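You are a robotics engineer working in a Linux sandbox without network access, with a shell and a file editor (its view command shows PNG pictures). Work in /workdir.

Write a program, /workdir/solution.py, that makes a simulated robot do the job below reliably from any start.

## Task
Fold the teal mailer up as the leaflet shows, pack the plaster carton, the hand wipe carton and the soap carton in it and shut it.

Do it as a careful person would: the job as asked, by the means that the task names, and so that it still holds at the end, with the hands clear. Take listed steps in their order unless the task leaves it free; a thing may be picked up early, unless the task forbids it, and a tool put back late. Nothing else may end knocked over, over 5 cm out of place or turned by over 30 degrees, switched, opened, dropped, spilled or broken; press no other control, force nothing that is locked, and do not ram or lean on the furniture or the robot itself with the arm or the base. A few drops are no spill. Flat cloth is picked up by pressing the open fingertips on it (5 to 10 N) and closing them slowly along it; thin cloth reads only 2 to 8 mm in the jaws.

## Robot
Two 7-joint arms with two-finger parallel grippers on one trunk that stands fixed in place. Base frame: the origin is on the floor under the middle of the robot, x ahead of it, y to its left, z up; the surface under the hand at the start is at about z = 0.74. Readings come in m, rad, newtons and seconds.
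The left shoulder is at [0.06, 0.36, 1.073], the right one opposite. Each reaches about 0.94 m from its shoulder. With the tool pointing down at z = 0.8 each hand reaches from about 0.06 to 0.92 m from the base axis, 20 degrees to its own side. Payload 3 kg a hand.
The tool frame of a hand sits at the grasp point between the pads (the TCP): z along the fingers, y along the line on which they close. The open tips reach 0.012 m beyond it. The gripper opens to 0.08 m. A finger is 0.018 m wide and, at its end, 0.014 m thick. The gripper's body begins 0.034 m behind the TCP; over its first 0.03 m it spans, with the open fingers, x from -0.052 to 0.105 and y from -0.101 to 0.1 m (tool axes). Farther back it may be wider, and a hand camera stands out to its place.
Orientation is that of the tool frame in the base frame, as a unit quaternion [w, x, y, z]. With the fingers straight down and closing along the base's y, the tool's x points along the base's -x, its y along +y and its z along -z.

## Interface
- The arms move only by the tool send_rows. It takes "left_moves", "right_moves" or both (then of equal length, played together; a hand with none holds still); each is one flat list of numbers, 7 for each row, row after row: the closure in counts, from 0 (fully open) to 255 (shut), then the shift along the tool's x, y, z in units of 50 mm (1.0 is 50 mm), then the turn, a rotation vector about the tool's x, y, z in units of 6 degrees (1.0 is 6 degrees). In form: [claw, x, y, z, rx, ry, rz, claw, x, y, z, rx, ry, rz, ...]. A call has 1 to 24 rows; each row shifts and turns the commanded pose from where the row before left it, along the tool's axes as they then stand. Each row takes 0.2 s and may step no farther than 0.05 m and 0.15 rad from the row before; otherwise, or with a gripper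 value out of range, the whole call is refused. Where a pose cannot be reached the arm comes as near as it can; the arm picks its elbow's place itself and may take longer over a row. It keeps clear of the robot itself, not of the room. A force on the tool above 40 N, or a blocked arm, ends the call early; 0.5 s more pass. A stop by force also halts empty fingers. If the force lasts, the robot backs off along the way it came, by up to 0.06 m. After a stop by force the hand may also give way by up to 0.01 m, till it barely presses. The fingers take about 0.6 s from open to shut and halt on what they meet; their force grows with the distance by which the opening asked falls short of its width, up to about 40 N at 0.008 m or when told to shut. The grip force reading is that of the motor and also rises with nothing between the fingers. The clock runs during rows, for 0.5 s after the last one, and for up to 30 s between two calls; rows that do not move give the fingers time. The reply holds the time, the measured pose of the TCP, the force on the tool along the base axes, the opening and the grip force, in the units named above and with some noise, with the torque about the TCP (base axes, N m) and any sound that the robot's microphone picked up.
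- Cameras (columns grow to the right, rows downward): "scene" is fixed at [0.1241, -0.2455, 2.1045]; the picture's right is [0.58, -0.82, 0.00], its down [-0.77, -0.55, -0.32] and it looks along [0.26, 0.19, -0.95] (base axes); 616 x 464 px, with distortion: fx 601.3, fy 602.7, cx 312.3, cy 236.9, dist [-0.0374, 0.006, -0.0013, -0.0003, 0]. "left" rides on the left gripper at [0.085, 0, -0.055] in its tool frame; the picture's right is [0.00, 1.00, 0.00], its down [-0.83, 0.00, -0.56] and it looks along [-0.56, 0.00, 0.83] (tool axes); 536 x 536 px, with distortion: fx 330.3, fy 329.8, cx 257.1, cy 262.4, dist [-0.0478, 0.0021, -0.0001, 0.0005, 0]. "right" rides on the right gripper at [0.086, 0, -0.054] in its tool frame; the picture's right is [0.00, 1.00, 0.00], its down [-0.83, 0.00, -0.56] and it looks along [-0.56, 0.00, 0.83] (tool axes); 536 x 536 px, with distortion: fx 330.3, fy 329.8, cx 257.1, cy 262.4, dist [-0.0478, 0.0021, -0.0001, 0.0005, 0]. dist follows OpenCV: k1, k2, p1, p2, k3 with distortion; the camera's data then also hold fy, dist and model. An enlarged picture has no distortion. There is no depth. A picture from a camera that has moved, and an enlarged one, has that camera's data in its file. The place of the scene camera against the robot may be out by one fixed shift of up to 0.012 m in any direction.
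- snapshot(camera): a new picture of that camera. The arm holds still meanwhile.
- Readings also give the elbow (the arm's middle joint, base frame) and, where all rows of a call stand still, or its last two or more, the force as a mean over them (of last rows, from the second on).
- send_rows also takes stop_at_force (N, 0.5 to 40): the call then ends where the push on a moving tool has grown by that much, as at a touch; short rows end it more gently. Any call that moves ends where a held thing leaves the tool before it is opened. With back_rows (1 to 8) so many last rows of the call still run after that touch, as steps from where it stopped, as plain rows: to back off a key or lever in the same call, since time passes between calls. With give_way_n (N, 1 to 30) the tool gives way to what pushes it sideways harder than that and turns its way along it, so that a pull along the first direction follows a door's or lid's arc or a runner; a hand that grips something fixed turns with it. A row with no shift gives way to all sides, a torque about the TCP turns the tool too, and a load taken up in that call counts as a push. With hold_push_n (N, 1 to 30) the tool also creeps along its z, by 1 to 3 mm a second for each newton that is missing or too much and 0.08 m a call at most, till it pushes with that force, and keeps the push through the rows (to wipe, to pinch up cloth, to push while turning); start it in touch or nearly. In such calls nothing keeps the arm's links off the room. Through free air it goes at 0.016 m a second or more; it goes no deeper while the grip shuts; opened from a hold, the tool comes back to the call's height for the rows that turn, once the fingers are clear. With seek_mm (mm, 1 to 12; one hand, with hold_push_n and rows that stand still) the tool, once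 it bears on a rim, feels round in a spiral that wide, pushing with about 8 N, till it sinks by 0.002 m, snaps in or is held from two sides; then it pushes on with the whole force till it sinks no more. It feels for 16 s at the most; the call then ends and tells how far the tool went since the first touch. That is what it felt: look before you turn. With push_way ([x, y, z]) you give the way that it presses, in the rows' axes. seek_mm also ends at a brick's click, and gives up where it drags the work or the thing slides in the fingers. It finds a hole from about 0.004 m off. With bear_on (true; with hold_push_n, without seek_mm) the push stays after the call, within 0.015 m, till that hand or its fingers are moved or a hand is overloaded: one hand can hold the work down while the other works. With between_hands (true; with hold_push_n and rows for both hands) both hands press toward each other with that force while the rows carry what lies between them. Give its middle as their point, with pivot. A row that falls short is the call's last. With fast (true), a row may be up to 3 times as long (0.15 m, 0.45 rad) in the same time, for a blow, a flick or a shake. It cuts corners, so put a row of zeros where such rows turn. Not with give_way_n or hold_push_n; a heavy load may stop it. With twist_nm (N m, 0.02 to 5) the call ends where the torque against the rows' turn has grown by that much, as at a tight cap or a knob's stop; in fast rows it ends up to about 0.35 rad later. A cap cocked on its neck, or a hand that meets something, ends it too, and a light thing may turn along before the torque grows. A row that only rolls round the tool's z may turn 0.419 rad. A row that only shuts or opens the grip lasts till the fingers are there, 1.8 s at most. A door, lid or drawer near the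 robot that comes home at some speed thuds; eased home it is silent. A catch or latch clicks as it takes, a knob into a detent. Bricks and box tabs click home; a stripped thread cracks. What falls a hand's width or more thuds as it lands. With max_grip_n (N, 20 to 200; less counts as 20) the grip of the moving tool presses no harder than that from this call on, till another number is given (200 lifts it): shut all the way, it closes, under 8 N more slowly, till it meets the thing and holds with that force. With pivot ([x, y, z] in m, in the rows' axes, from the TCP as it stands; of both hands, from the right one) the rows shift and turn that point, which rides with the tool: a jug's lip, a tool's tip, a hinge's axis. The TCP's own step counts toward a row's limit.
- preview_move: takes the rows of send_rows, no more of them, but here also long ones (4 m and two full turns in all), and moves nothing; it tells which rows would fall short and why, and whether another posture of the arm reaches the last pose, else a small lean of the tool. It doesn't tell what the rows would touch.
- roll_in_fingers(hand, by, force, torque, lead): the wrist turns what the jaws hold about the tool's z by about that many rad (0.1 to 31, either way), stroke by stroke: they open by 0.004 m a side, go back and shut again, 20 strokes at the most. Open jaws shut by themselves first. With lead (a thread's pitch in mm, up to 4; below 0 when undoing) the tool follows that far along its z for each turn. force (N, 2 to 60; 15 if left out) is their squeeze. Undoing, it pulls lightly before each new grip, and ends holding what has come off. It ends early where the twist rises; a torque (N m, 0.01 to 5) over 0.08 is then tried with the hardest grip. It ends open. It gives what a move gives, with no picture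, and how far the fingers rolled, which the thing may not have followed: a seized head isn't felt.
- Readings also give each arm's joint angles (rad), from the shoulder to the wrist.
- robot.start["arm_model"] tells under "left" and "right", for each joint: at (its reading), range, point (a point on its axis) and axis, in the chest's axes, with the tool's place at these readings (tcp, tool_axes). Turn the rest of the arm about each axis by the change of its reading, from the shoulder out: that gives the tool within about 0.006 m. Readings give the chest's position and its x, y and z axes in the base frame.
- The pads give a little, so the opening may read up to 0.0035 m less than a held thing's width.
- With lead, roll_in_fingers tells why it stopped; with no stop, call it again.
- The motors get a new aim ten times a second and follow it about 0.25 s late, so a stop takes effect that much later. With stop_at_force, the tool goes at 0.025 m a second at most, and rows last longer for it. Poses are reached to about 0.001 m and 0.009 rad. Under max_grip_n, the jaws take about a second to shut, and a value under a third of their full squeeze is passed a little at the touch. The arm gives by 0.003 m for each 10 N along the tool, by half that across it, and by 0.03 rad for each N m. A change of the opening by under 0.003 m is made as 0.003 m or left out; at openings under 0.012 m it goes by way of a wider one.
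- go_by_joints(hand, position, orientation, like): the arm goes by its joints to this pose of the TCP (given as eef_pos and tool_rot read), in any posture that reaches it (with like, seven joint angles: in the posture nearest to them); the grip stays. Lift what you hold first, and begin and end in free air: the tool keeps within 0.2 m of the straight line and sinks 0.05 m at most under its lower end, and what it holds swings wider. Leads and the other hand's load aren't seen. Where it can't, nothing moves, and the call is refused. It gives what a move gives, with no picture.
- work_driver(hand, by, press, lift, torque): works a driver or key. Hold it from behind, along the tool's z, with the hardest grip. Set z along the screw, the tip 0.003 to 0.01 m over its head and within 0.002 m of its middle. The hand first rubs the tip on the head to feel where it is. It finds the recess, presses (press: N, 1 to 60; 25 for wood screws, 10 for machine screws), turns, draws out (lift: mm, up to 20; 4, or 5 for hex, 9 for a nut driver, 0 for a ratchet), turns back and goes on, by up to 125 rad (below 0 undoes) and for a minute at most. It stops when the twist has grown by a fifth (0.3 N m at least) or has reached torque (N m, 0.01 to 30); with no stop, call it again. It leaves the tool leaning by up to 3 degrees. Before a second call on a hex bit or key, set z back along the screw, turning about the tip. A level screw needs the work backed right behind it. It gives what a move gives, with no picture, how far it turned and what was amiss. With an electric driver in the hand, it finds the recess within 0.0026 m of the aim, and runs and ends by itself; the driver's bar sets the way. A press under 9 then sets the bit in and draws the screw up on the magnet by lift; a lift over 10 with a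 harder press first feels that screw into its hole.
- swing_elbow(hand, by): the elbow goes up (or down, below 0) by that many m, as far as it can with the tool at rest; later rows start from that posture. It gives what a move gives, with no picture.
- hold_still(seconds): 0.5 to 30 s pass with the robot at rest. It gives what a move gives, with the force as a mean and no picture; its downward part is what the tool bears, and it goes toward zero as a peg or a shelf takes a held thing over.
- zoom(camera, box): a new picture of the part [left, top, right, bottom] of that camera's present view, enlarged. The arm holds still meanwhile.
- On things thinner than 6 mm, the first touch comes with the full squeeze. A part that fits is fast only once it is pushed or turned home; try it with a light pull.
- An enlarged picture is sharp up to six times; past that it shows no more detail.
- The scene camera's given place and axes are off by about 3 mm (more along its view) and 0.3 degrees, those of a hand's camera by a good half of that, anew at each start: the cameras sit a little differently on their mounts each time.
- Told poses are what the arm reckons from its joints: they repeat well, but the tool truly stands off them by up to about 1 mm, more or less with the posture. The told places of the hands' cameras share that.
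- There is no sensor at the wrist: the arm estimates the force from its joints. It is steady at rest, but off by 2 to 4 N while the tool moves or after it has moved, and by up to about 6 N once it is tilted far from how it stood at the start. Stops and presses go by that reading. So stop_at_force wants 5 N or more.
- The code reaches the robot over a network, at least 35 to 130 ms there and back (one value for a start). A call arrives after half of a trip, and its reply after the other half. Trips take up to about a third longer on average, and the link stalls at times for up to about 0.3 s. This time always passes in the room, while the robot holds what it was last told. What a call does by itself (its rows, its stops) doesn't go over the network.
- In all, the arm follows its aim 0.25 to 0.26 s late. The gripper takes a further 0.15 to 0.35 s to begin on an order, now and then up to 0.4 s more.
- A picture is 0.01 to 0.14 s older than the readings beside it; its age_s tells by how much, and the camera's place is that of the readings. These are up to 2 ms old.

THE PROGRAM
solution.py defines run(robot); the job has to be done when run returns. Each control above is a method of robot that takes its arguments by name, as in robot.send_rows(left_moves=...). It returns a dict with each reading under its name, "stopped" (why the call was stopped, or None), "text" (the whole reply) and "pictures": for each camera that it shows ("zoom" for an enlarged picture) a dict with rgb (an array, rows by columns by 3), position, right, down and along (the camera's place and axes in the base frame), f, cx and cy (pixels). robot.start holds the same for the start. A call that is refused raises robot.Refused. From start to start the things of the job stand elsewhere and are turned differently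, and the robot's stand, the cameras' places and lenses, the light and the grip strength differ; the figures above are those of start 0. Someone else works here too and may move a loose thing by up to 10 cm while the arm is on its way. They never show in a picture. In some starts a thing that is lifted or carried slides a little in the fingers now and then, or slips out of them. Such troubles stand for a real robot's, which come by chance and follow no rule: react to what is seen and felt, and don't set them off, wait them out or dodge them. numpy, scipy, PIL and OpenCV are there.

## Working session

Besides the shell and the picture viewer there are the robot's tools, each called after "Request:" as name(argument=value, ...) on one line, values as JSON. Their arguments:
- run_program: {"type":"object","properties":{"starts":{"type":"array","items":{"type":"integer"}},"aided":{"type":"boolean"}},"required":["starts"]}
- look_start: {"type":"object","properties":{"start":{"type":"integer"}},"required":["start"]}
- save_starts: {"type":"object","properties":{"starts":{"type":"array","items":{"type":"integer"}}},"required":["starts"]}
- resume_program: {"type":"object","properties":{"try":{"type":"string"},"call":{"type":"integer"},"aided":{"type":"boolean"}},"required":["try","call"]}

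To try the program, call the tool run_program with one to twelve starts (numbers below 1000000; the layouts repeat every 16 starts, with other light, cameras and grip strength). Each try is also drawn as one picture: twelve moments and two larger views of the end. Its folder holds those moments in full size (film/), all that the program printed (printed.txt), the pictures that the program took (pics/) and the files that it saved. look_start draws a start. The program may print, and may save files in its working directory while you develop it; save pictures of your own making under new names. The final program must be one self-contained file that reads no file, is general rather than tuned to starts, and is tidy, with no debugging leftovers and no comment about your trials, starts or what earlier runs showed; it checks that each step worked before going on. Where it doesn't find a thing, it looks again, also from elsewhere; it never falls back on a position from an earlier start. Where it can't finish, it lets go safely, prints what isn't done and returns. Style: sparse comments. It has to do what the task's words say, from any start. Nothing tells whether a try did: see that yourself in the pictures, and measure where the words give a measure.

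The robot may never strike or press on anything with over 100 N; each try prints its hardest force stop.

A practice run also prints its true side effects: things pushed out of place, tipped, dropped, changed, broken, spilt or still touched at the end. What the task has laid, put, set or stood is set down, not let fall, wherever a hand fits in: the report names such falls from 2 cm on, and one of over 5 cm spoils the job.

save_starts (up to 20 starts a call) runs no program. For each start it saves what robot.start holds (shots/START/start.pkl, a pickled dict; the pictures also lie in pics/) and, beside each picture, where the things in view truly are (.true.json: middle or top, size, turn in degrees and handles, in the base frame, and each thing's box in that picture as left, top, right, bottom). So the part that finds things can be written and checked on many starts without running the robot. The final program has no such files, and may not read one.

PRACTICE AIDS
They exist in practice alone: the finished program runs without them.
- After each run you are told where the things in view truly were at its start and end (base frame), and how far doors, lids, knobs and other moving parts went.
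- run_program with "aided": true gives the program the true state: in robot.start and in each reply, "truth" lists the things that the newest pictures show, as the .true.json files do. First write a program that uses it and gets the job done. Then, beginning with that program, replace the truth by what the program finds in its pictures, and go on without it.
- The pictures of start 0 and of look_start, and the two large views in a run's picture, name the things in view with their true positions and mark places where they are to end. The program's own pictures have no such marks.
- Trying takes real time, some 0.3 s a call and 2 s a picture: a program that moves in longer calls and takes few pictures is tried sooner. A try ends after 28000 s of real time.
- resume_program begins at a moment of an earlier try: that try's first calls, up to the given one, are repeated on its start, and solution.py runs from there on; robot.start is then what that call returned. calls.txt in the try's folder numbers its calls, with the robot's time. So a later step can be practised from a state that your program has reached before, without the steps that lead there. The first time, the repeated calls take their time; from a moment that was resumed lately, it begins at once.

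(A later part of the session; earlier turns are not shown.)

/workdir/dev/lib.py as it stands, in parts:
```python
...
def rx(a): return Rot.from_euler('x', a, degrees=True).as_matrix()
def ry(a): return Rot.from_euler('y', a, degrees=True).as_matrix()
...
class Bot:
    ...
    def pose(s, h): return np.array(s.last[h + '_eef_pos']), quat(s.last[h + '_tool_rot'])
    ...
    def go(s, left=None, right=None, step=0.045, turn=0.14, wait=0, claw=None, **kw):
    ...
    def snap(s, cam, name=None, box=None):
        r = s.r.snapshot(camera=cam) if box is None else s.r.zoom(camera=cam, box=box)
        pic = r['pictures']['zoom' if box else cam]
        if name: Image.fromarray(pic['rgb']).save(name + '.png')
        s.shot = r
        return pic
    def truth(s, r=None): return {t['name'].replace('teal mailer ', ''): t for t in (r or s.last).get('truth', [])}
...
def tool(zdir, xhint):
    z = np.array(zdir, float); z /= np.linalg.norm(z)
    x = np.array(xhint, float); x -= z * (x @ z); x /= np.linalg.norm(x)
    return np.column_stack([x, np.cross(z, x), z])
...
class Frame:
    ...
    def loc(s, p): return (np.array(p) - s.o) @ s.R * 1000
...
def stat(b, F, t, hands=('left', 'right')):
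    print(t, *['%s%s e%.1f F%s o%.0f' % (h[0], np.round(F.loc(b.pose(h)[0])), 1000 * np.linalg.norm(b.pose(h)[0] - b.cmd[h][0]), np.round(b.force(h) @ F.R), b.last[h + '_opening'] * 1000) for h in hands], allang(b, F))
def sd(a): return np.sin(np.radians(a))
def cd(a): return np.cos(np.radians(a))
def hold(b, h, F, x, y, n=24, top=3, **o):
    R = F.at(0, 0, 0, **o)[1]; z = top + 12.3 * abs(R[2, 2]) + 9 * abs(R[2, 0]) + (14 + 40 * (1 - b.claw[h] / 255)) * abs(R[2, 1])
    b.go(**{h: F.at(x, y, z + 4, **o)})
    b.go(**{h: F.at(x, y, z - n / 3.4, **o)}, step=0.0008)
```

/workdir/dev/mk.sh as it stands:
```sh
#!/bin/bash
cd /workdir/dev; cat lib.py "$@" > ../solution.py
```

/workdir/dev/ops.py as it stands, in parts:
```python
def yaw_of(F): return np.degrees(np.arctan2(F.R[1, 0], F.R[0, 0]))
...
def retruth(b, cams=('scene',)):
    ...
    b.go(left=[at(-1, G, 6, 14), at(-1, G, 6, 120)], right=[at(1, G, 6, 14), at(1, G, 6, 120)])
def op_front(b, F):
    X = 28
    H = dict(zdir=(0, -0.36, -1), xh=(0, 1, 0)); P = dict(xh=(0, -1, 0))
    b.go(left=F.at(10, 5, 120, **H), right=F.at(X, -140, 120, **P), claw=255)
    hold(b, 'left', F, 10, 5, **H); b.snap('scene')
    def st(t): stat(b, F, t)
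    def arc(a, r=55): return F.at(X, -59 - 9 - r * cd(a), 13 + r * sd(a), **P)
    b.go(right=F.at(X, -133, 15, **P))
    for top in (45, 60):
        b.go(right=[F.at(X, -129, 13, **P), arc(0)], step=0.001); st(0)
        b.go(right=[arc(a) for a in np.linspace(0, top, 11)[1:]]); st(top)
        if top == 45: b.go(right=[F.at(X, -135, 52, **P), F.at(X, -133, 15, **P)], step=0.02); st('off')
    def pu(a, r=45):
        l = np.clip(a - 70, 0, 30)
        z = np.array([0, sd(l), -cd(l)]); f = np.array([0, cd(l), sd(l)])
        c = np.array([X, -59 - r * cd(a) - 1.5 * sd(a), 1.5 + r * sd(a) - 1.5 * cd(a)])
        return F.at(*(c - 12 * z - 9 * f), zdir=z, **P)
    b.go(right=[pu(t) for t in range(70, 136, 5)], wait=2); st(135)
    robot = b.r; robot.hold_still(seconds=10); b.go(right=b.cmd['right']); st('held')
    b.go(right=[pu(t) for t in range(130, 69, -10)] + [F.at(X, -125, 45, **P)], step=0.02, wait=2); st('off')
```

Request:
resume_program(try="025_start13", call=7, aided=true)

```text
start 13: the program ran to its end; ended at 64 s after 22 calls; force stops 5, the hardest at 44 N; side effects: refill box is still touched; picture: runs/030_start13/film.png
truly, at the start (base frame, m): teal mailer middle [0.502, -0.188, 0.741], turned -4.0 degrees; plaster carton middle [0.44, -0.409, 0.748], turned 51.0 degrees; teal mailer inside top [0.502, -0.184, 0.743], turned -4.0 degrees; hand wipe carton middle [0.551, -0.38, 0.748], turned -34.0 degrees; soap carton middle [0.475, 0.255, 0.748], turned -96.0 degrees; teal mailer front wall middle [0.496, -0.276, 0.741], turned to 0.0 degrees (shut 90.0, open 0.0); teal mailer tuck flap middle [0.519, 0.068, 0.741], turned to -0.0 degrees (shut 90.0, open 0.0); teal mailer left front ear middle [0.373, -0.267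, 0.741], turned to -0.0 degrees (shut 90.0, open 0.0); teal mailer lid middle [0.513, -0.014, 0.741], turned to -0.0 degrees (shut 90.0, open 0.0); teal mailer left lid wing middle [0.403, -0.006, 0.741], turned to 0.0 degrees (shut 90.0, open 0.0); teal mailer right front ear middle [0.619, -0.283, 0.741], turned to -0.0 degrees (shut 90.0, open 0.0); teal mailer back wall middle [0.508, -0.1, 0.741], turned to -0.0 degrees (shut 90.0, open 0.0); teal mailer right lid wing middle [0.624, -0.02, 0.741], turned to 0.0 degrees (shut 90.0, open 0.0); teal mailer left back ear middle [0.384, -0.094, 0.741], turned to 0.0 degrees (shut 90.0, open 0.0); teal mailer left outer wall middle [0.372, -0.18, 0.741], turned to -0.0 degrees (shut 90.0, open 0.0); teal mailer left wall top middle [0.34, -0.178, 0.741], turned to -0.0 degrees (shut 90.0, open 0.0)
truly, at the end (base frame, m): teal mailer middle [0.506, -0.053, 0.741], turned -37.0 degrees; plaster carton middle [0.44, -0.409, 0.748], turned 51.0 degrees; teal mailer inside top [0.509, -0.05, 0.743], turned -37.0 degrees; hand wipe carton middle [0.551, -0.38, 0.748], turned -34.0 degrees; soap carton middle [0.475, 0.255, 0.748], turned -96.0 degrees; teal mailer front wall middle [0.454, -0.123, 0.742], turned to 0.2 degrees (shut 90.0, open 0.0); teal mailer back wall middle [0.56, 0.017, 0.741], turned to 0.0 degrees (shut 90.0, open 0.0); teal mailer right front ear middle [0.553, -0.197, 0.742], turned to 0.1 degrees (shut 90.0, open 0.0); teal mailer right outer wall middle [0.61, -0.132, 0.742], turned to 0.0 degrees (shut 90.0, open 0.0); teal mailer right back ear middle [0.657, -0.059, 0.742], turned to 0.1 degrees (shut 90.0, open 0.0); teal mailer left outer wall middle [0.403, 0.025, 0.742], turned to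 0.1 degrees (shut 90.0, open 0.0); teal mailer lid middle [0.612, 0.086, 0.742], turned to -0.0 degrees (shut 90.0, open 0.0); teal mailer left back ear middle [0.46, 0.09, 0.742], turned to 0.5 degrees (shut 90.0, open 0.0); teal mailer right wall top middle [0.636, -0.151, 0.742], turned to 0.1 degrees (shut 90.0, open 0.0); teal mailer left front ear middle [0.356, -0.048, 0.742], turned to 0.1 degrees (shut 90.0, open 0.0); teal mailer left wall top middle [0.377, 0.045, 0.742], turned to -0.0 degrees (shut 90.0, open 0.0)
truly, parts that move: teal mailer front wall turns from 90 (shut) to 0 (open) degrees: 0 at the start, 0 to 0.2 on the way, 0.2 at the end; teal mailer tuck flap turns from 90 (shut) to 0 (open) degrees: -0 at the start, -0 to -0 on the way, -0 at the end; teal mailer left front ear turns from 90 (shut) to 0 (open) degrees: -0 at the start, -0 to 0.1 on the way, 0.1 at the end; teal mailer lid turns from 90 (shut) to 0 (open) degrees: -0 at the start, -0 to -0 on the way, -0 at the end; teal mailer left lid wing turns from 90 (shut) to 0 (open) degrees: 0 at the start, 0 to 0.1 on the way, 0.1 at the end; teal mailer right front ear turns from 90 (shut) to 0 (open) degrees: -0 at the start, -0 to 0.1 on the way, 0.1 at the end; teal mailer back wall turns from 90 (shut) to 0 (open) degrees: -0 at the start, -0 to -0 on the way, 0 at the end; teal mailer right lid wing turns from 90 (shut) to 0 (open) degrees: 0 at the start, 0 to 0 on the way, 0 at the end
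STOPPED stopped in row 2 (left hand): the force on the tool passed its limit at 40 N (the readings
STOPPED stopped in row 2 (right hand): the force on the tool passed its limit at 40 N (the reading
STOPPED stopped in row 23 (right hand): the force on the tool passed its limit at 44 N (the readin
0 l[16. 37. 18.] e12.1 F[-1.  1.  2.] o0 r[ 36. -81.  33.] e0.0 F[-1.  0. -3.] o80 lbe=0 lo=1 M[1. 6. 1.] -0 t0
STOPPED stopped in row 2 (right hand): the force on the tool passed its limit at 40 N (the reading
6 l[16. 41. 18.] e14.8 F[ 1. -1.  2.] o0 r[ 38. -78.  34.] e0.0 F[-1. -1. -1.] o80 lbe=0 M[1. 9. 1.] -0 t0
STOPPED stopped in row 3 (right hand): the force on the tool passed its limit at 40 N (the reading
14 l[15. 46. 18.] e19.1 F[ 2. -1.  3.] o0 r[ 36. -74.  35.] e0.0 F[-0. -0. -2.] o80 lbe=0 M[ 1. 13.  1.] 1 t0
30 l[14. 53. 18.] e25.0 F[-7. 10.  4.] o0 r[ 31. -72.  41.] e5.9 F[  6. -12.  -1.] o80 lbe=0 M[-0. 17.  1.] 1 t0
off l[15. 47. 18.] e19.4 F[ 1. -0.  4.] o0 r[ 28. -86.  44.] e0.9 F[-0.  1. -1.] o80 lbe=0 M[ 1. 17.  1.] 1 t0
0 l[15. 50. 18.] e22.7 F[0. 7. 3.] o0 r[ 29. -77.  14.] e4.7 F[  1. -13.   2.] o80 lbe=0 M[ 1. 19.  1.] 1 t0
6 l[15. 51. 19.] e23.4 F[-0.  7.  6.] o0 r[ 28. -77.  17.] e6.4 F[ 2. -9. -6.] o80 lbe=0 M[ 1. 19.  1.] 1 t0
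14 l[16. 52. 20.] e25.0 F[0. 9. 7.] o0 r[ 28. -77.  23.] e7.6 F[  0. -10.  -9.] o80 lbe=0 M[ 1. 19.  1.] 1 t0
30 l[17. 55. 23.] e28.6 F[-1. 17. 12.] o0 r[ 29. -74.  34.] e11.6 F[  0. -17. -13.] o80 lbe=0 M[ 1. 19.  1.] 1 t0
off l[15. 46. 18.] e19.0 F[1. 1. 4.] o0 r[ 28. -85.  45.] e0.5 F[-0.  2. -2.] o80 lbe=0 M[ 1. 18.  1.] 1 t0
```

```bash
cd /workdir; cat > dev/geo.py <<'E'
"""Offline clearance model (mailer frame, mm)."""
import numpy as np
from lib import rx, ry, rz, tool, sd, cd
from PIL import Image, ImageDraw
def hand_boxes(o):
    B = {}
    for s in (1, -1):
        B['tip%+d' % s] = ((-9, 9), sorted((s * o / 2, s * (o / 2 + 14))), (-12, 12.3))
        B['fing%+d' % s] = ((-10.5, 10.5), sorted((s * o / 2, s * (o / 2 + 24.5))), (-37, -20))
        B['mid%+d' % s] = ((-10, 10), sorted((s * o / 2, s * (o / 2 + 18))), (-20, -12))
    B['palm'] = ((-21, 21), (-102, 102), (-50, -36))
    B['body'] = ((-31, 31), (-102, 102), (-110, -50))
    B['box'] = ((-52, -31), (-16, 16), (-87, -48))
    B['cam'] = ((31, 105), (-22, 22), (-90, -52))
    B['wrist'] = ((-44, 44), (-44, 44), (-230, -110))
    return B
def mk(lims, R, p):
    L = np.array(lims, float); return (np.array(p) + R @ L.mean(1), R, (L[:, 1] - L[:, 0]) / 2)
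def hand(pose, o=0):
    p, R = pose; return {n: mk(l, R, p) for n, l in hand_boxes(o).items()}
def card(**a):
    g = lambda k: a.get(k, 0); P = {}; Z = (-1.5, 1.5); I = np.eye(3); o = np.array([0, 0, 1.5])
    P['floor'] = mk(((-100, 100), (-58.5, 58.5), Z), I, o)
    for nm, s in (('F', -1), ('B', 1)):
        R = rx(s * g(nm)); p = o + [0, s * 59, 0]
        P[nm] = mk(((-97, 97), sorted((0, s * 58.5)), Z), R, p)
        for e, t in (('l', -1), ('r', 1)):
            n = e + nm.lower() + 'e'; Q = R @ ry(-t * g(n)); q = p + R @ [t * 97.3, 0, 0]
            P[n] = mk((sorted((0, t * 33)), sorted((s * 3.5, s * 56)), Z), Q, q); P[n + '2'] = mk((sorted((t * 33, t * 55)), sorted((s * 3.5, s * 46)), Z), Q, q)
        if s == 1:
            p = p + R @ [0, 58, 0]; R = R @ rx(g('Lid')); P['Lid'] = mk(((-89.5, 89.5), (0, 114.6), Z), R, p)
            P['T'] = mk(((-86, 86), (0, 52), Z), R @ rx(g('T')), p + R @ [0, 114.6, 0])
            for e, t in (('lw', -1), ('rw', 1)):
                Q = R @ ry(-t * g(e)); q = p + R @ [t * 89.5, 0, 0]
                P[e] = mk((sorted((0, t * 25)), (15, 104), Z), Q, q); P[e + '2'] = mk((sorted((t * 25, t * 50)), (38, 95), Z), Q, q)
    for e, t in (('l', -1), ('r', 1)):
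        p = o + [t * 100.7, 0, 0]; R = I
        for n, L, w in (('o', 58, 61), ('t', 6.9, 59), ('i', 57.5, 56)):
            R = R @ ry(-t * g(e + n)); P[e + n] = mk((sorted((0, t * L)), (-w, w), Z), R, p); p = p + R @ [t * L, 0, 0]
    return P
def sep(a, b):
    (c1, R1, h1), (c2, R2, h2) = a, b
    A = np.vstack([R1.T, R2.T, np.cross(R1.T[:, None], R2.T[None]).reshape(9, 3)]); n = np.linalg.norm(A, axis=1); A = A[n > 1e-6] / n[n > 1e-6, None]
    return np.max(abs(A @ (c2 - c1)) - abs(A @ R1) @ h1 - abs(A @ R2) @ h2)
def near(A, B, lim=8):
    r = sorted((sep(a, b), m, n) for m, a in A.items() for n, b in B.items())
    return ' '.join('%s/%s %.0f' % (m, n, d) for d, m, n in [x for x in r if x[0] < lim][:6] or r[:1])
TABLE = {'table': mk(((-900, 900), (-900, 900), (-50, 0)), np.eye(3), (0, 0, 0))}
def T(x, y, z, zdir=(0, 0, -1), xh=(0, -1, 0)): return np.array([x, y, z], float), tool(zdir, xh)
def draw(groups, out, scale=1.1):
    im = Image.new('RGB', (1500, 520), 'white'); d = ImageDraw.Draw(im)
    for k, (i, j, cy) in enumerate(((0, 2, 450), (1, 2, 450), (0, 1, 300))):
        for G, col in zip(groups, ('teal', 'red', 'blue', 'orange')):
            for c, R, h in G.values():
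                V = np.array([[x, y, z] for x in (-1, 1) for y in (-1, 1) for z in (-1, 1)]); W = c + (V * h) @ R.T
                for a in range(8):
                    for b in range(a):
                        if abs(V[a] - V[b]).sum() == 2: d.line([(250 + 500 * k + scale * W[n][i], cy - scale * W[n][j]) for n in (a, b)], fill=col)
    im.save(out)
E
cat > dev/e16.py <<'E'
def run(robot):
    b = Bot(robot); F = retruth(b); X = 28
    H = dict(zdir=(0, -0.42, -1), xh=(0, 1, 0)); P = dict(zdir=(0, sd(4), -1), xh=(1, 0, 0))
    def at(y, z): return F.at(X, y + 25, z + 12.3 + 39 * sd(4), **P)
    b.go(right=at(-160, 100), claw=96); b.go(left=F.at(20, 40, 100, **H), claw=255)
    hold(b, 'left', F, 20, 40, n=30, **H); b.snap('scene'); b.go(right=at(-130, 30))
    def st(t): stat(b, F, t)
    def arc(a, r): return at(-59 - r * cd(a), 0.2 + r * sd(a))
    for r in (55, 53):
        b.go(right=at(-123, 3))
        b.go(right=[at(-120, 0.2), arc(0, r)], step=0.0008); st(0); last = 0
        for e in (6, 14, 30):
            b.go(right=[arc(a, r) for a in np.linspace(last, e, 5)[1:]]); st(e); last = e
        b.go(right=at(-125, 30), step=0.02); st('off')
        if b.truth()['front wall']['now'] > 4: break
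E
dev/mk.sh ops.py e16.py; cd dev; python3 - <<'E'
from geo import *
H=hand(T(20,40,17,(0,-.42,-1),(0,1,0)))
for y,z in ((-90,15),(-80,42)):
    P=hand(T(28,y,z,(0,sd(4),-1),(1,0,0)),50); print(near(H,P),'|',near(H,TABLE))
E
```

```text
box/body 3 | tip+1/table 2 tip-1/table 2
box/palm -7 box/body -0 | tip+1/table 2 tip-1/table 2
```

```bash
cd /workdir; sed -i 's/X = 28/X = 42/; s/F.at(20, 40, 100/F.at(-10, 40, 100/; s/F, 20, 40, n=30/F, -10, 40, n=30/' dev/e16.py; dev/mk.sh ops.py e16.py; cd dev; python3 - <<'E'
from geo import *
H=hand(T(-10,40,17,(0,-.42,-1),(0,1,0)))
for y,z in ((-90,15),(-80,42)):
    P=hand(T(42,y,z,(0,sd(4),-1),(1,0,0)),50); print(near(H,P))
E
```

```text
box/body 5
box/body 5
```

Request:
resume_program(try="025_start13", call=7, aided=true)

```text
start 13: the program ran to its end; ended at 41 s after 19 calls; force stops 1, the hardest at 40 N; side effects: refill box is still touched; picture: runs/031_start13/film.png
truly, at the start (base frame, m): teal mailer middle [0.502, -0.188, 0.741], turned -4.0 degrees; plaster carton middle [0.44, -0.409, 0.748], turned 51.0 degrees; teal mailer inside top [0.502, -0.184, 0.743], turned -4.0 degrees; hand wipe carton middle [0.551, -0.38, 0.748], turned -34.0 degrees; soap carton middle [0.475, 0.255, 0.748], turned -96.0 degrees; teal mailer front wall middle [0.496, -0.276, 0.741], turned to 0.0 degrees (shut 90.0, open 0.0); teal mailer tuck flap middle [0.519, 0.068, 0.741], turned to -0.0 degrees (shut 90.0, open 0.0); teal mailer left front ear middle [0.373, -0.267, 0.741], turned to -0.0 degrees (shut 90.0, open 0.0); teal mailer lid middle [0.513, -0.014, 0.741], turned to -0.0 degrees (shut 90.0, open 0.0); teal mailer left lid wing middle [0.403, -0.006, 0.741], turned to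 0.0 degrees (shut 90.0, open 0.0); teal mailer right front ear middle [0.619, -0.283, 0.741], turned to -0.0 degrees (shut 90.0, open 0.0); teal mailer back wall middle [0.508, -0.1, 0.741], turned to -0.0 degrees (shut 90.0, open 0.0); teal mailer right lid wing middle [0.624, -0.02, 0.741], turned to 0.0 degrees (shut 90.0, open 0.0); teal mailer left back ear middle [0.384, -0.094, 0.741], turned to 0.0 degrees (shut 90.0, open 0.0); teal mailer left outer wall middle [0.372, -0.18, 0.741], turned to -0.0 degrees (shut 90.0, open 0.0); teal mailer left wall top middle [0.34, -0.178, 0.741], turned to -0.0 degrees (shut 90.0, open 0.0)
truly, at the end (base frame, m): teal mailer middle [0.499, -0.065, 0.741], turned -37.0 degrees; plaster carton middle [0.44, -0.409, 0.748], turned 51.0 degrees; teal mailer inside top [0.501, -0.062, 0.743], turned -37.0 degrees; hand wipe carton middle [0.551, -0.38, 0.748], turned -34.0 degrees; teal mailer back wall middle [0.552, 0.005, 0.741], turned to -0.0 degrees (shut 90.0, open 0.0); teal mailer front wall middle [0.445, -0.135, 0.741], turned to 0.0 degrees (shut 90.0, open 0.0); teal mailer right front ear middle [0.544, -0.209, 0.742], turned to 0.1 degrees (shut 90.0, open 0.0); teal mailer left back ear middle [0.453, 0.079, 0.742], turned to 0.5 degrees (shut 90.0, open 0.0); teal mailer left outer wall middle [0.395, 0.014, 0.742], turned to 0.3 degrees (shut 90.0, open 0.0); teal mailer right outer wall middle [0.602, -0.144, 0.742], turned to 0.3 degrees (shut 90.0, open 0.0); teal mailer lid middle [0.604, 0.074, 0.742], turned to 0.0 degrees (shut 90.0, open 0.0); teal mailer right back ear middle [0.649, -0.071, 0.742], turned to 0.0 degrees (shut 90.0, open 0.0); teal mailer right wall top middle [0.628, -0.164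, 0.742], turned to 0.1 degrees (shut 90.0, open 0.0); teal mailer left wall top middle [0.369, 0.033, 0.742], turned to 0.0 degrees (shut 90.0, open 0.0); teal mailer left front ear middle [0.348, -0.059, 0.742], turned to 0.1 degrees (shut 90.0, open 0.0); teal mailer left lid wing middle [0.517, 0.142, 0.742], turned to 0.1 degrees (shut 90.0, open 0.0)
truly, parts that move: teal mailer front wall turns from 90 (shut) to 0 (open) degrees: 0 at the start, 0 to 15 on the way, 0 at the end; teal mailer tuck flap turns from 90 (shut) to 0 (open) degrees: -0 at the start, -0 to -0 on the way, -0 at the end; teal mailer left front ear turns from 90 (shut) to 0 (open) degrees: -0 at the start, -0 to 0.1 on the way, 0.1 at the end; teal mailer lid turns from 90 (shut) to 0 (open) degrees: -0 at the start, -0 to -0 on the way, 0 at the end; teal mailer left lid wing turns from 90 (shut) to 0 (open) degrees: 0 at the start, 0 to 0.1 on the way, 0.1 at the end; teal mailer right front ear turns from 90 (shut) to 0 (open) degrees: -0 at the start, -0 to 0.1 on the way, 0.1 at the end; teal mailer back wall turns from 90 (shut) to 0 (open) degrees: -0 at the start, -0 to 3.3 on the way, -0 at the end; teal mailer right lid wing turns from 90 (shut) to 0 (open) degrees: 0 at the start, 0 to 0 on the way, 0 at the end
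0 l[-9. 40. 17.] e8.3 F[-5. -0. 23.] o0 r[ 43. -91.  15.] e2.3 F[ 1. -7. -0.] o51 lbe=0 M[1. 1. 1.] -0 t0
6 l[-9. 40. 17.] e8.3 F[-5.  0. 23.] o0 r[ 43. -91.  19.] e3.0 F[ 1. -6. -3.] o51 F=4 lbe=0 M[1. 1. 1.] -0 t0
14 l[-9. 40. 17.] e8.3 F[-4.  0. 23.] o0 r[ 42. -88.  28.] e1.0 F[-1. -1. -2.] o50 F=1 lbe=0 M[1. 1. 1.] -0 t0
30 l[-9. 40. 17.] e8.3 F[-4.  0. 23.] o0 r[ 42. -82.  42.] e0.4 F[ 0. -1. -2.] o50 F=1 lbe=0 M[2. 1. 1.] -0 t0
off l[-9. 40. 17.] e8.3 F[-5.  0. 24.] o0 r[  42. -100.   45.] e0.3 F[ 0.  1. -1.] o50 F=1 lbe=0 M[2. 1. 1.] -0 t0
0 l[-9. 40. 17.] e8.4 F[-4.  0. 23.] o0 r[ 42. -90.  15.] e3.3 F[  2. -11.   3.] o52 F=0 lbe=0 M[2. 1. 1.] -0 t0
6 l[-9. 41. 17.] e8.4 F[-4.  1. 23.] o0 r[ 43. -90.  18.] e4.1 F[ 2. -9. -3.] o52 F=4 lbe=0 M[1. 2. 1.] -0 t0
14 l[-9. 41. 17.] e8.7 F[-4.  2. 23.] o0 r[ 43. -89.  25.] e4.4 F[  2. -10.  -3.] o52 F=9 B=1 lbe=0 M[1. 2. 2.] -0 t1
30 l[-9. 43. 18.] e9.9 F[-4.  5. 24.] o0 r[ 43. -84.  39.] e5.4 F[  4. -14.  -3.] o52 F=15 B=3 lbe=0 lo=0 M[2. 4. 5.] 1 t3
STOPPED stopped in row 2 (left hand): the force on the tool passed its limit at 40 N (the readings
off l[-9. 43. 18.] e9.5 F[ 0. -1.  2.] o4 r[ 43. -85.  42.] e0.0 F[ 0. -1. -1.] o50 lbe=0 M[2. 4. 1.] 1 t0
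```

```bash
cd /workdir
python3 - <<'E'
s=open('/workdir/dev/ops.py').read()
s=s[:s.index('def op_front')]+'''def sub(F, x, y, turn): return Frame(F.p(x, y, 0), yaw_of(F) + turn)
def lift(b, h, G, L, F, pen=4.8, tops=(36, 62)):
    """G: origin on the hinge, -y outward."""
    b.go(**{h: [G.at(0, -L - 17, 60), G.at(0, -L - 16, 16)]})
    b.go(**{h: G.at(0, -L - 13, 12.9)}, step=0.002)
    b.go(**{h: G.at(0, -L - 5.5, 12.9)}, step=0.0008); stat(b, F, 'touch')
    G = sub(G, 0, G.loc(b.pose(h)[0])[1] + 9 + L, 0)
    def arc(a): return G.at(0, -9 - (L - pen) * cd(a), 12.9 + (L - pen) * sd(a))
    for top in tops:
        b.go(**{h: arc(0)}, step=0.0008); stat(b, F, 'load')
        b.go(**{h: [arc(a) for a in np.linspace(0, top, 13)[1:]]}); stat(b, F, top)
        if top != tops[-1]:
            b.go(**{h: [G.at(0, -L - 14, 12.9 + L * sd(top)), G.at(0, -L - 14, 16)]}, step=0.02)
            b.go(**{h: G.at(0, -L - 10.5, 12.9)}, step=0.002); stat(b, F, 'off')
    return G
def pu(G, a, r=45, l=None):
    l = np.clip(a - 70, 0, 30) if l is None else l
    z = np.array([0, sd(l), -cd(l)]); f = np.array([0, cd(l), sd(l)])
    c = np.array([0, -r * cd(a) - 1.5 * sd(a), 1.5 + r * sd(a) - 1.5 * cd(a)])
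    return G.at(*(c - 12 * z - 9 * f), zdir=z)
def ease(b, h, dz=0.006):
    p, R = b.cmd[h]; b.go(**{h: (p + [0, 0, dz], R)}, step=0.002)
def op_front(b, F):
    H = dict(zdir=(0, -0.36, -1), xh=(0, 1, 0))
    b.go(right=F.at(28, -150, 120), claw=255); b.go(left=F.at(18, 8, 120, **H), claw=255)
    hold(b, 'left', F, 18, 8, n=32, **H); b.snap('scene')
    G = lift(b, 'right', sub(F, 28, -59, 0), 58, F)
    ease(b, 'left', 0.003)
    b.go(right=[pu(G, t) for t in range(70, 136, 5)], wait=2); stat(b, F, 135)
    b.r.hold_still(seconds=6)
    b.go(right=[pu(G, t) for t in range(130, 69, -10)] + [G.at(0, -60, 48)], step=0.02); stat(b, F, 'off')
    b.go(left=F.at(18, 8, 130, **H), right=G.at(0, -60, 130))
def op_tuck(b, F):
    H = dict(zdir=(0, 0.36, -1), xh=(0, -1, 0))
    b.go(left=F.at(0, 305, 130, xh=(0, 1, 0))); b.go(right=F.at(0, 165, 130, **H))
    hold(b, 'right', F, 0, 165, n=32, **H); b.snap('scene')
    G = lift(b, 'left', sub(F, 0, 231.6, 180), 52, F)
    ease(b, 'right', 0.003)
    b.go(left=[pu(G, t, 40) for t in range(70, 126, 5)]); stat(b, F, 125)
    b.go(left=[pu(G, t, 40) for t in range(120, 69, -10)] + [G.at(0, -60, 48)], step=0.02); stat(b, F, 'off')
    b.go(right=F.at(0, 165, 130, **H), left=G.at(0, -60, 130))
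'''
open('/workdir/dev/ops.py','w').write(s)
E
cat > dev/e15.py <<'E'
def run(robot):
    b = Bot(robot); F = retruth(b)
    op_front(b, F); F = retruth(b)
    op_tuck(b, F)
E
dev/mk.sh ops.py e15.py
```

```text
(no output)
```

Request:
resume_program(try="025_start13", call=7, aided=true)

```text
start 13: the program ran to its end; ended at 88 s after 39 calls; force stops 1, the hardest at 40 N; side effects: none; picture: runs/032_start13/film.png
truly, at the start (base frame, m): teal mailer middle [0.502, -0.188, 0.741], turned -4.0 degrees; plaster carton middle [0.44, -0.409, 0.748], turned 51.0 degrees; teal mailer inside top [0.502, -0.184, 0.743], turned -4.0 degrees; hand wipe carton middle [0.551, -0.38, 0.748], turned -34.0 degrees; soap carton middle [0.475, 0.255, 0.748], turned -96.0 degrees; teal mailer front wall middle [0.496, -0.276, 0.741], turned to 0.0 degrees (shut 90.0, open 0.0); teal mailer tuck flap middle [0.519, 0.068, 0.741], turned to -0.0 degrees (shut 90.0, open 0.0); teal mailer left front ear middle [0.373, -0.267, 0.741], turned to -0.0 degrees (shut 90.0, open 0.0); teal mailer lid middle [0.513, -0.014, 0.741], turned to -0.0 degrees (shut 90.0, open 0.0); teal mailer left lid wing middle [0.403, -0.006, 0.741], turned to 0.0 degrees (shut 90.0, open 0.0); teal mailer right front ear middle [0.619, -0.283, 0.741], turned to -0.0 degrees (shut 90.0, open 0.0); teal mailer back wall middle [0.508, -0.1, 0.741], turned to -0.0 degrees (shut 90.0, open 0.0); teal mailer right lid wing middle [0.624, -0.02, 0.741], turned to 0.0 degrees (shut 90.0, open 0.0); teal mailer left back ear middle [0.384, -0.094, 0.741], turned to 0.0 degrees (shut 90.0, open 0.0); teal mailer left outer wall middle [0.372, -0.18, 0.741], turned to -0.0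 degrees (shut 90.0, open 0.0); teal mailer left wall top middle [0.34, -0.178, 0.741], turned to -0.0 degrees (shut 90.0, open 0.0)
truly, at the end (base frame, m): teal mailer middle [0.5, -0.064, 0.742], turned -38.0 degrees; plaster carton middle [0.44, -0.409, 0.748], turned 51.0 degrees; teal mailer inside top [0.502, -0.061, 0.743], turned -38.0 degrees; hand wipe carton middle [0.551, -0.38, 0.748], turned -34.0 degrees; soap carton middle [0.475, 0.255, 0.748], turned -96.0 degrees; teal mailer lid middle [0.606, 0.074, 0.742], turned to 0.0 degrees (shut 90.0, open 0.0); teal mailer tuck flap middle [0.657, 0.139, 0.742], turned to 0.0 degrees (shut 90.0, open 0.0); teal mailer back wall middle [0.554, 0.006, 0.742], turned to -0.0 degrees (shut 90.0, open 0.0); teal mailer right lid wing middle [0.695, 0.007, 0.742], turned to 0.1 degrees (shut 90.0, open 0.0); teal mailer left lid wing middle [0.519, 0.143, 0.742], turned to 0.1 degrees (shut 90.0, open 0.0); teal mailer right back ear middle [0.65, -0.071, 0.742], turned to 0.2 degrees (shut 90.0, open 0.0); teal mailer left back ear middle [0.455, 0.08, 0.742], turned to 0.5 degrees (shut 90.0, open 0.0); teal mailer right outer wall middle [0.602, -0.144, 0.742], turned to 0.1 degrees (shut 90.0, open 0.0); teal mailer left outer wall middle [0.397, 0.015, 0.742], turned to 0.0 degrees (shut 90.0, open 0.0); teal mailer right wall top middle [0.628, -0.163, 0.742], turned to 0.1 degrees (shut 90.0, open 0.0); teal mailer left wall top middle [0.371, 0.035, 0.742], turned to 0.0 degrees (shut 90.0, open 0.0)
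truly, parts that move: teal mailer front wall turns from 90 (shut) to 0 (open) degrees: 0 at the start, 0 to 0.6 on the way, 0.6 at the end; teal mailer tuck flap turns from 90 (shut) to 0 (open) degrees: -0 at the start, -0 to -0 on the way, 0 at the end; teal mailer left front ear turns from 90 (shut) to 0 (open) degrees: -0 at the start, -0 to 0.1 on the way, 0.1 at the end; teal mailer lid turns from 90 (shut) to 0 (open) degrees: -0 at the start, -0 to -0 on the way, 0 at the end; teal mailer left lid wing turns from 90 (shut) to 0 (open) degrees: 0 at the start, 0 to 0.1 on the way, 0.1 at the end; teal mailer right front ear turns from 90 (shut) to 0 (open) degrees: -0 at the start, -0 to 0.1 on the way, 0.1 at the end; teal mailer back wall turns from 90 (shut) to 0 (open) degrees: -0 at the start, -0 to -0 on the way, -0 at the end; teal mailer right lid wing turns from 90 (shut) to 0 (open) degrees: 0 at the start, 0 to 0.1 on the way, 0.1 at the end
touch l[19.  8. 17.] e9.1 F[-5. -0. 22.] o0 r[  28. -125.   13.] e2.9 F[-1. -7. -0.] o0 lbe=0 M[1. 1. 1.] -0 t0
load l[19.  9. 17.] e9.1 F[-4.  1. 21.] o0 r[  28. -124.   13.] e3.9 F[ 1. -9.  0.] o0 lbe=0 M[2. 1. 1.] -0 t0
STOPPED stopped in row 8 (left hand): the force on the tool passed its limit at 40 N (the readings
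36 l[19. 10. 18.] e9.8 F[-0. -1.  3.] o0 r[  28. -121.   29.] e0.0 F[-1.  0. -2.] o0 lbe=0 M[2. 3. 1.] -0 t0
off l[20. 10. 17.] e9.6 F[-0. -0.  5.] o0 r[  27. -127.   13.] e0.7 F[ 0. -0. -1.] o0 lbe=0 M[2. 3. 1.] -0 t0
load l[20. 11. 17.] e10.0 F[-0.  1.  4.] o0 r[  28. -121.   13.] e0.4 F[ 0. -3. -2.] o0 lbe=0 M[2. 5. 1.] -0 t0
62 l[20. 11. 17.] e9.8 F[-0.  0.  4.] o0 r[ 28. -92.  59.] e0.8 F[-0. -1. -2.] o0 F=1 lbe=0 M[3. 5. 1.] -0 t0
135 l[19. 10. 20.] e9.2 F[-0.  0.  2.] o0 r[ 28. -41.  39.] e0.9 F[ 1. -2. -1.] o0 F=1 lbe=0 M[3. 5. 1.] -0 t0
off l[20. 10. 20.] e9.2 F[0. 0. 1.] o0 r[  28. -118.   47.] e1.0 F[-1. -0. -1.] o0 F=1 lbe=0 M[3. 5. 1.] -0 t0
touch l[  2. 292.  25.] e12.4 F[0. 0. 0.] o0 r[  1. 165.  17.] e9.1 F[-2. -5. 15.] o0 lbe=0 M[0. 0. 2.] -0 t0
load l[  2. 290.  25.] e12.1 F[0. 0. 1.] o0 r[  1. 165.  17.] e9.1 F[-2. -5. 15.] o0 lbe=0 M[0. 0. 2.] -0 t0
36 l[  2. 281.  52.] e11.7 F[-1.  0.  1.] o0 r[  1. 165.  17.] e9.0 F[-2. -5. 14.] o0 lbe=0 M[0. 0. 2.] -0 t0
off l[  2. 296.  25.] e12.0 F[-0.  0.  2.] o0 r[  1. 165.  17.] e9.0 F[-2. -4. 14.] o0 lbe=0 M[0. 0. 2.] -0 t0
load l[  2. 290.  24.] e11.6 F[-1.  0.  1.] o0 r[  1. 165.  17.] e9.0 F[-2. -4. 14.] o0 lbe=0 M[0. 0. 2.] -0 t0
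62 l[  1. 264.  66.] e11.4 F[-1.  0.  1.] o0 r[  1. 165.  17.] e9.1 F[-2. -4. 14.] o0 lbe=0 M[0. 0. 1.] -0 t0
125 l[  2. 225.  52.] e10.8 F[1. 2. 2.] o0 r[  1. 165.  17.] e6.2 F[-2. -2.  9.] o0 lbe=0 M[0. 0. 2.] -0 t0
off l[  2. 293.  60.] e12.3 F[-0. -1.  2.] o0 r[  1. 165.  17.] e6.2 F[-1. -4. 10.] o0 lbe=0 M[0. 0. 2.] -0 t0
```

```bash
cd /workdir; ls; ls dev runs | head -100
```

```text
dev
pics
runs
shots
solution.py
start0
tmp
tools_montage.py
dev:
e1.py
e10.py
e11.py
e12.py
e13.py
e14.py
e15.py
e16.py
e2.py
e3.py
e4.py
e5.py
e6.py
e7.py
e8.py
e9.py
geo.py
lib.py
mk.sh
ops.py
rect.py

runs:
002_start0
003_start3
004_start3
005_start3
006_start3
007_start3
008_start12
009_start12
010_start12
011_start12
012_start12
013_start12
014_start12
015_start12
016_start12
017_start12
018_start12
019_start13
020_start13
021_start13
022_start13
023_start13
024_start13
025_start13
026_start13
027_start13
028_start13
029_start13
030_start13
031_start13
032_start13
```

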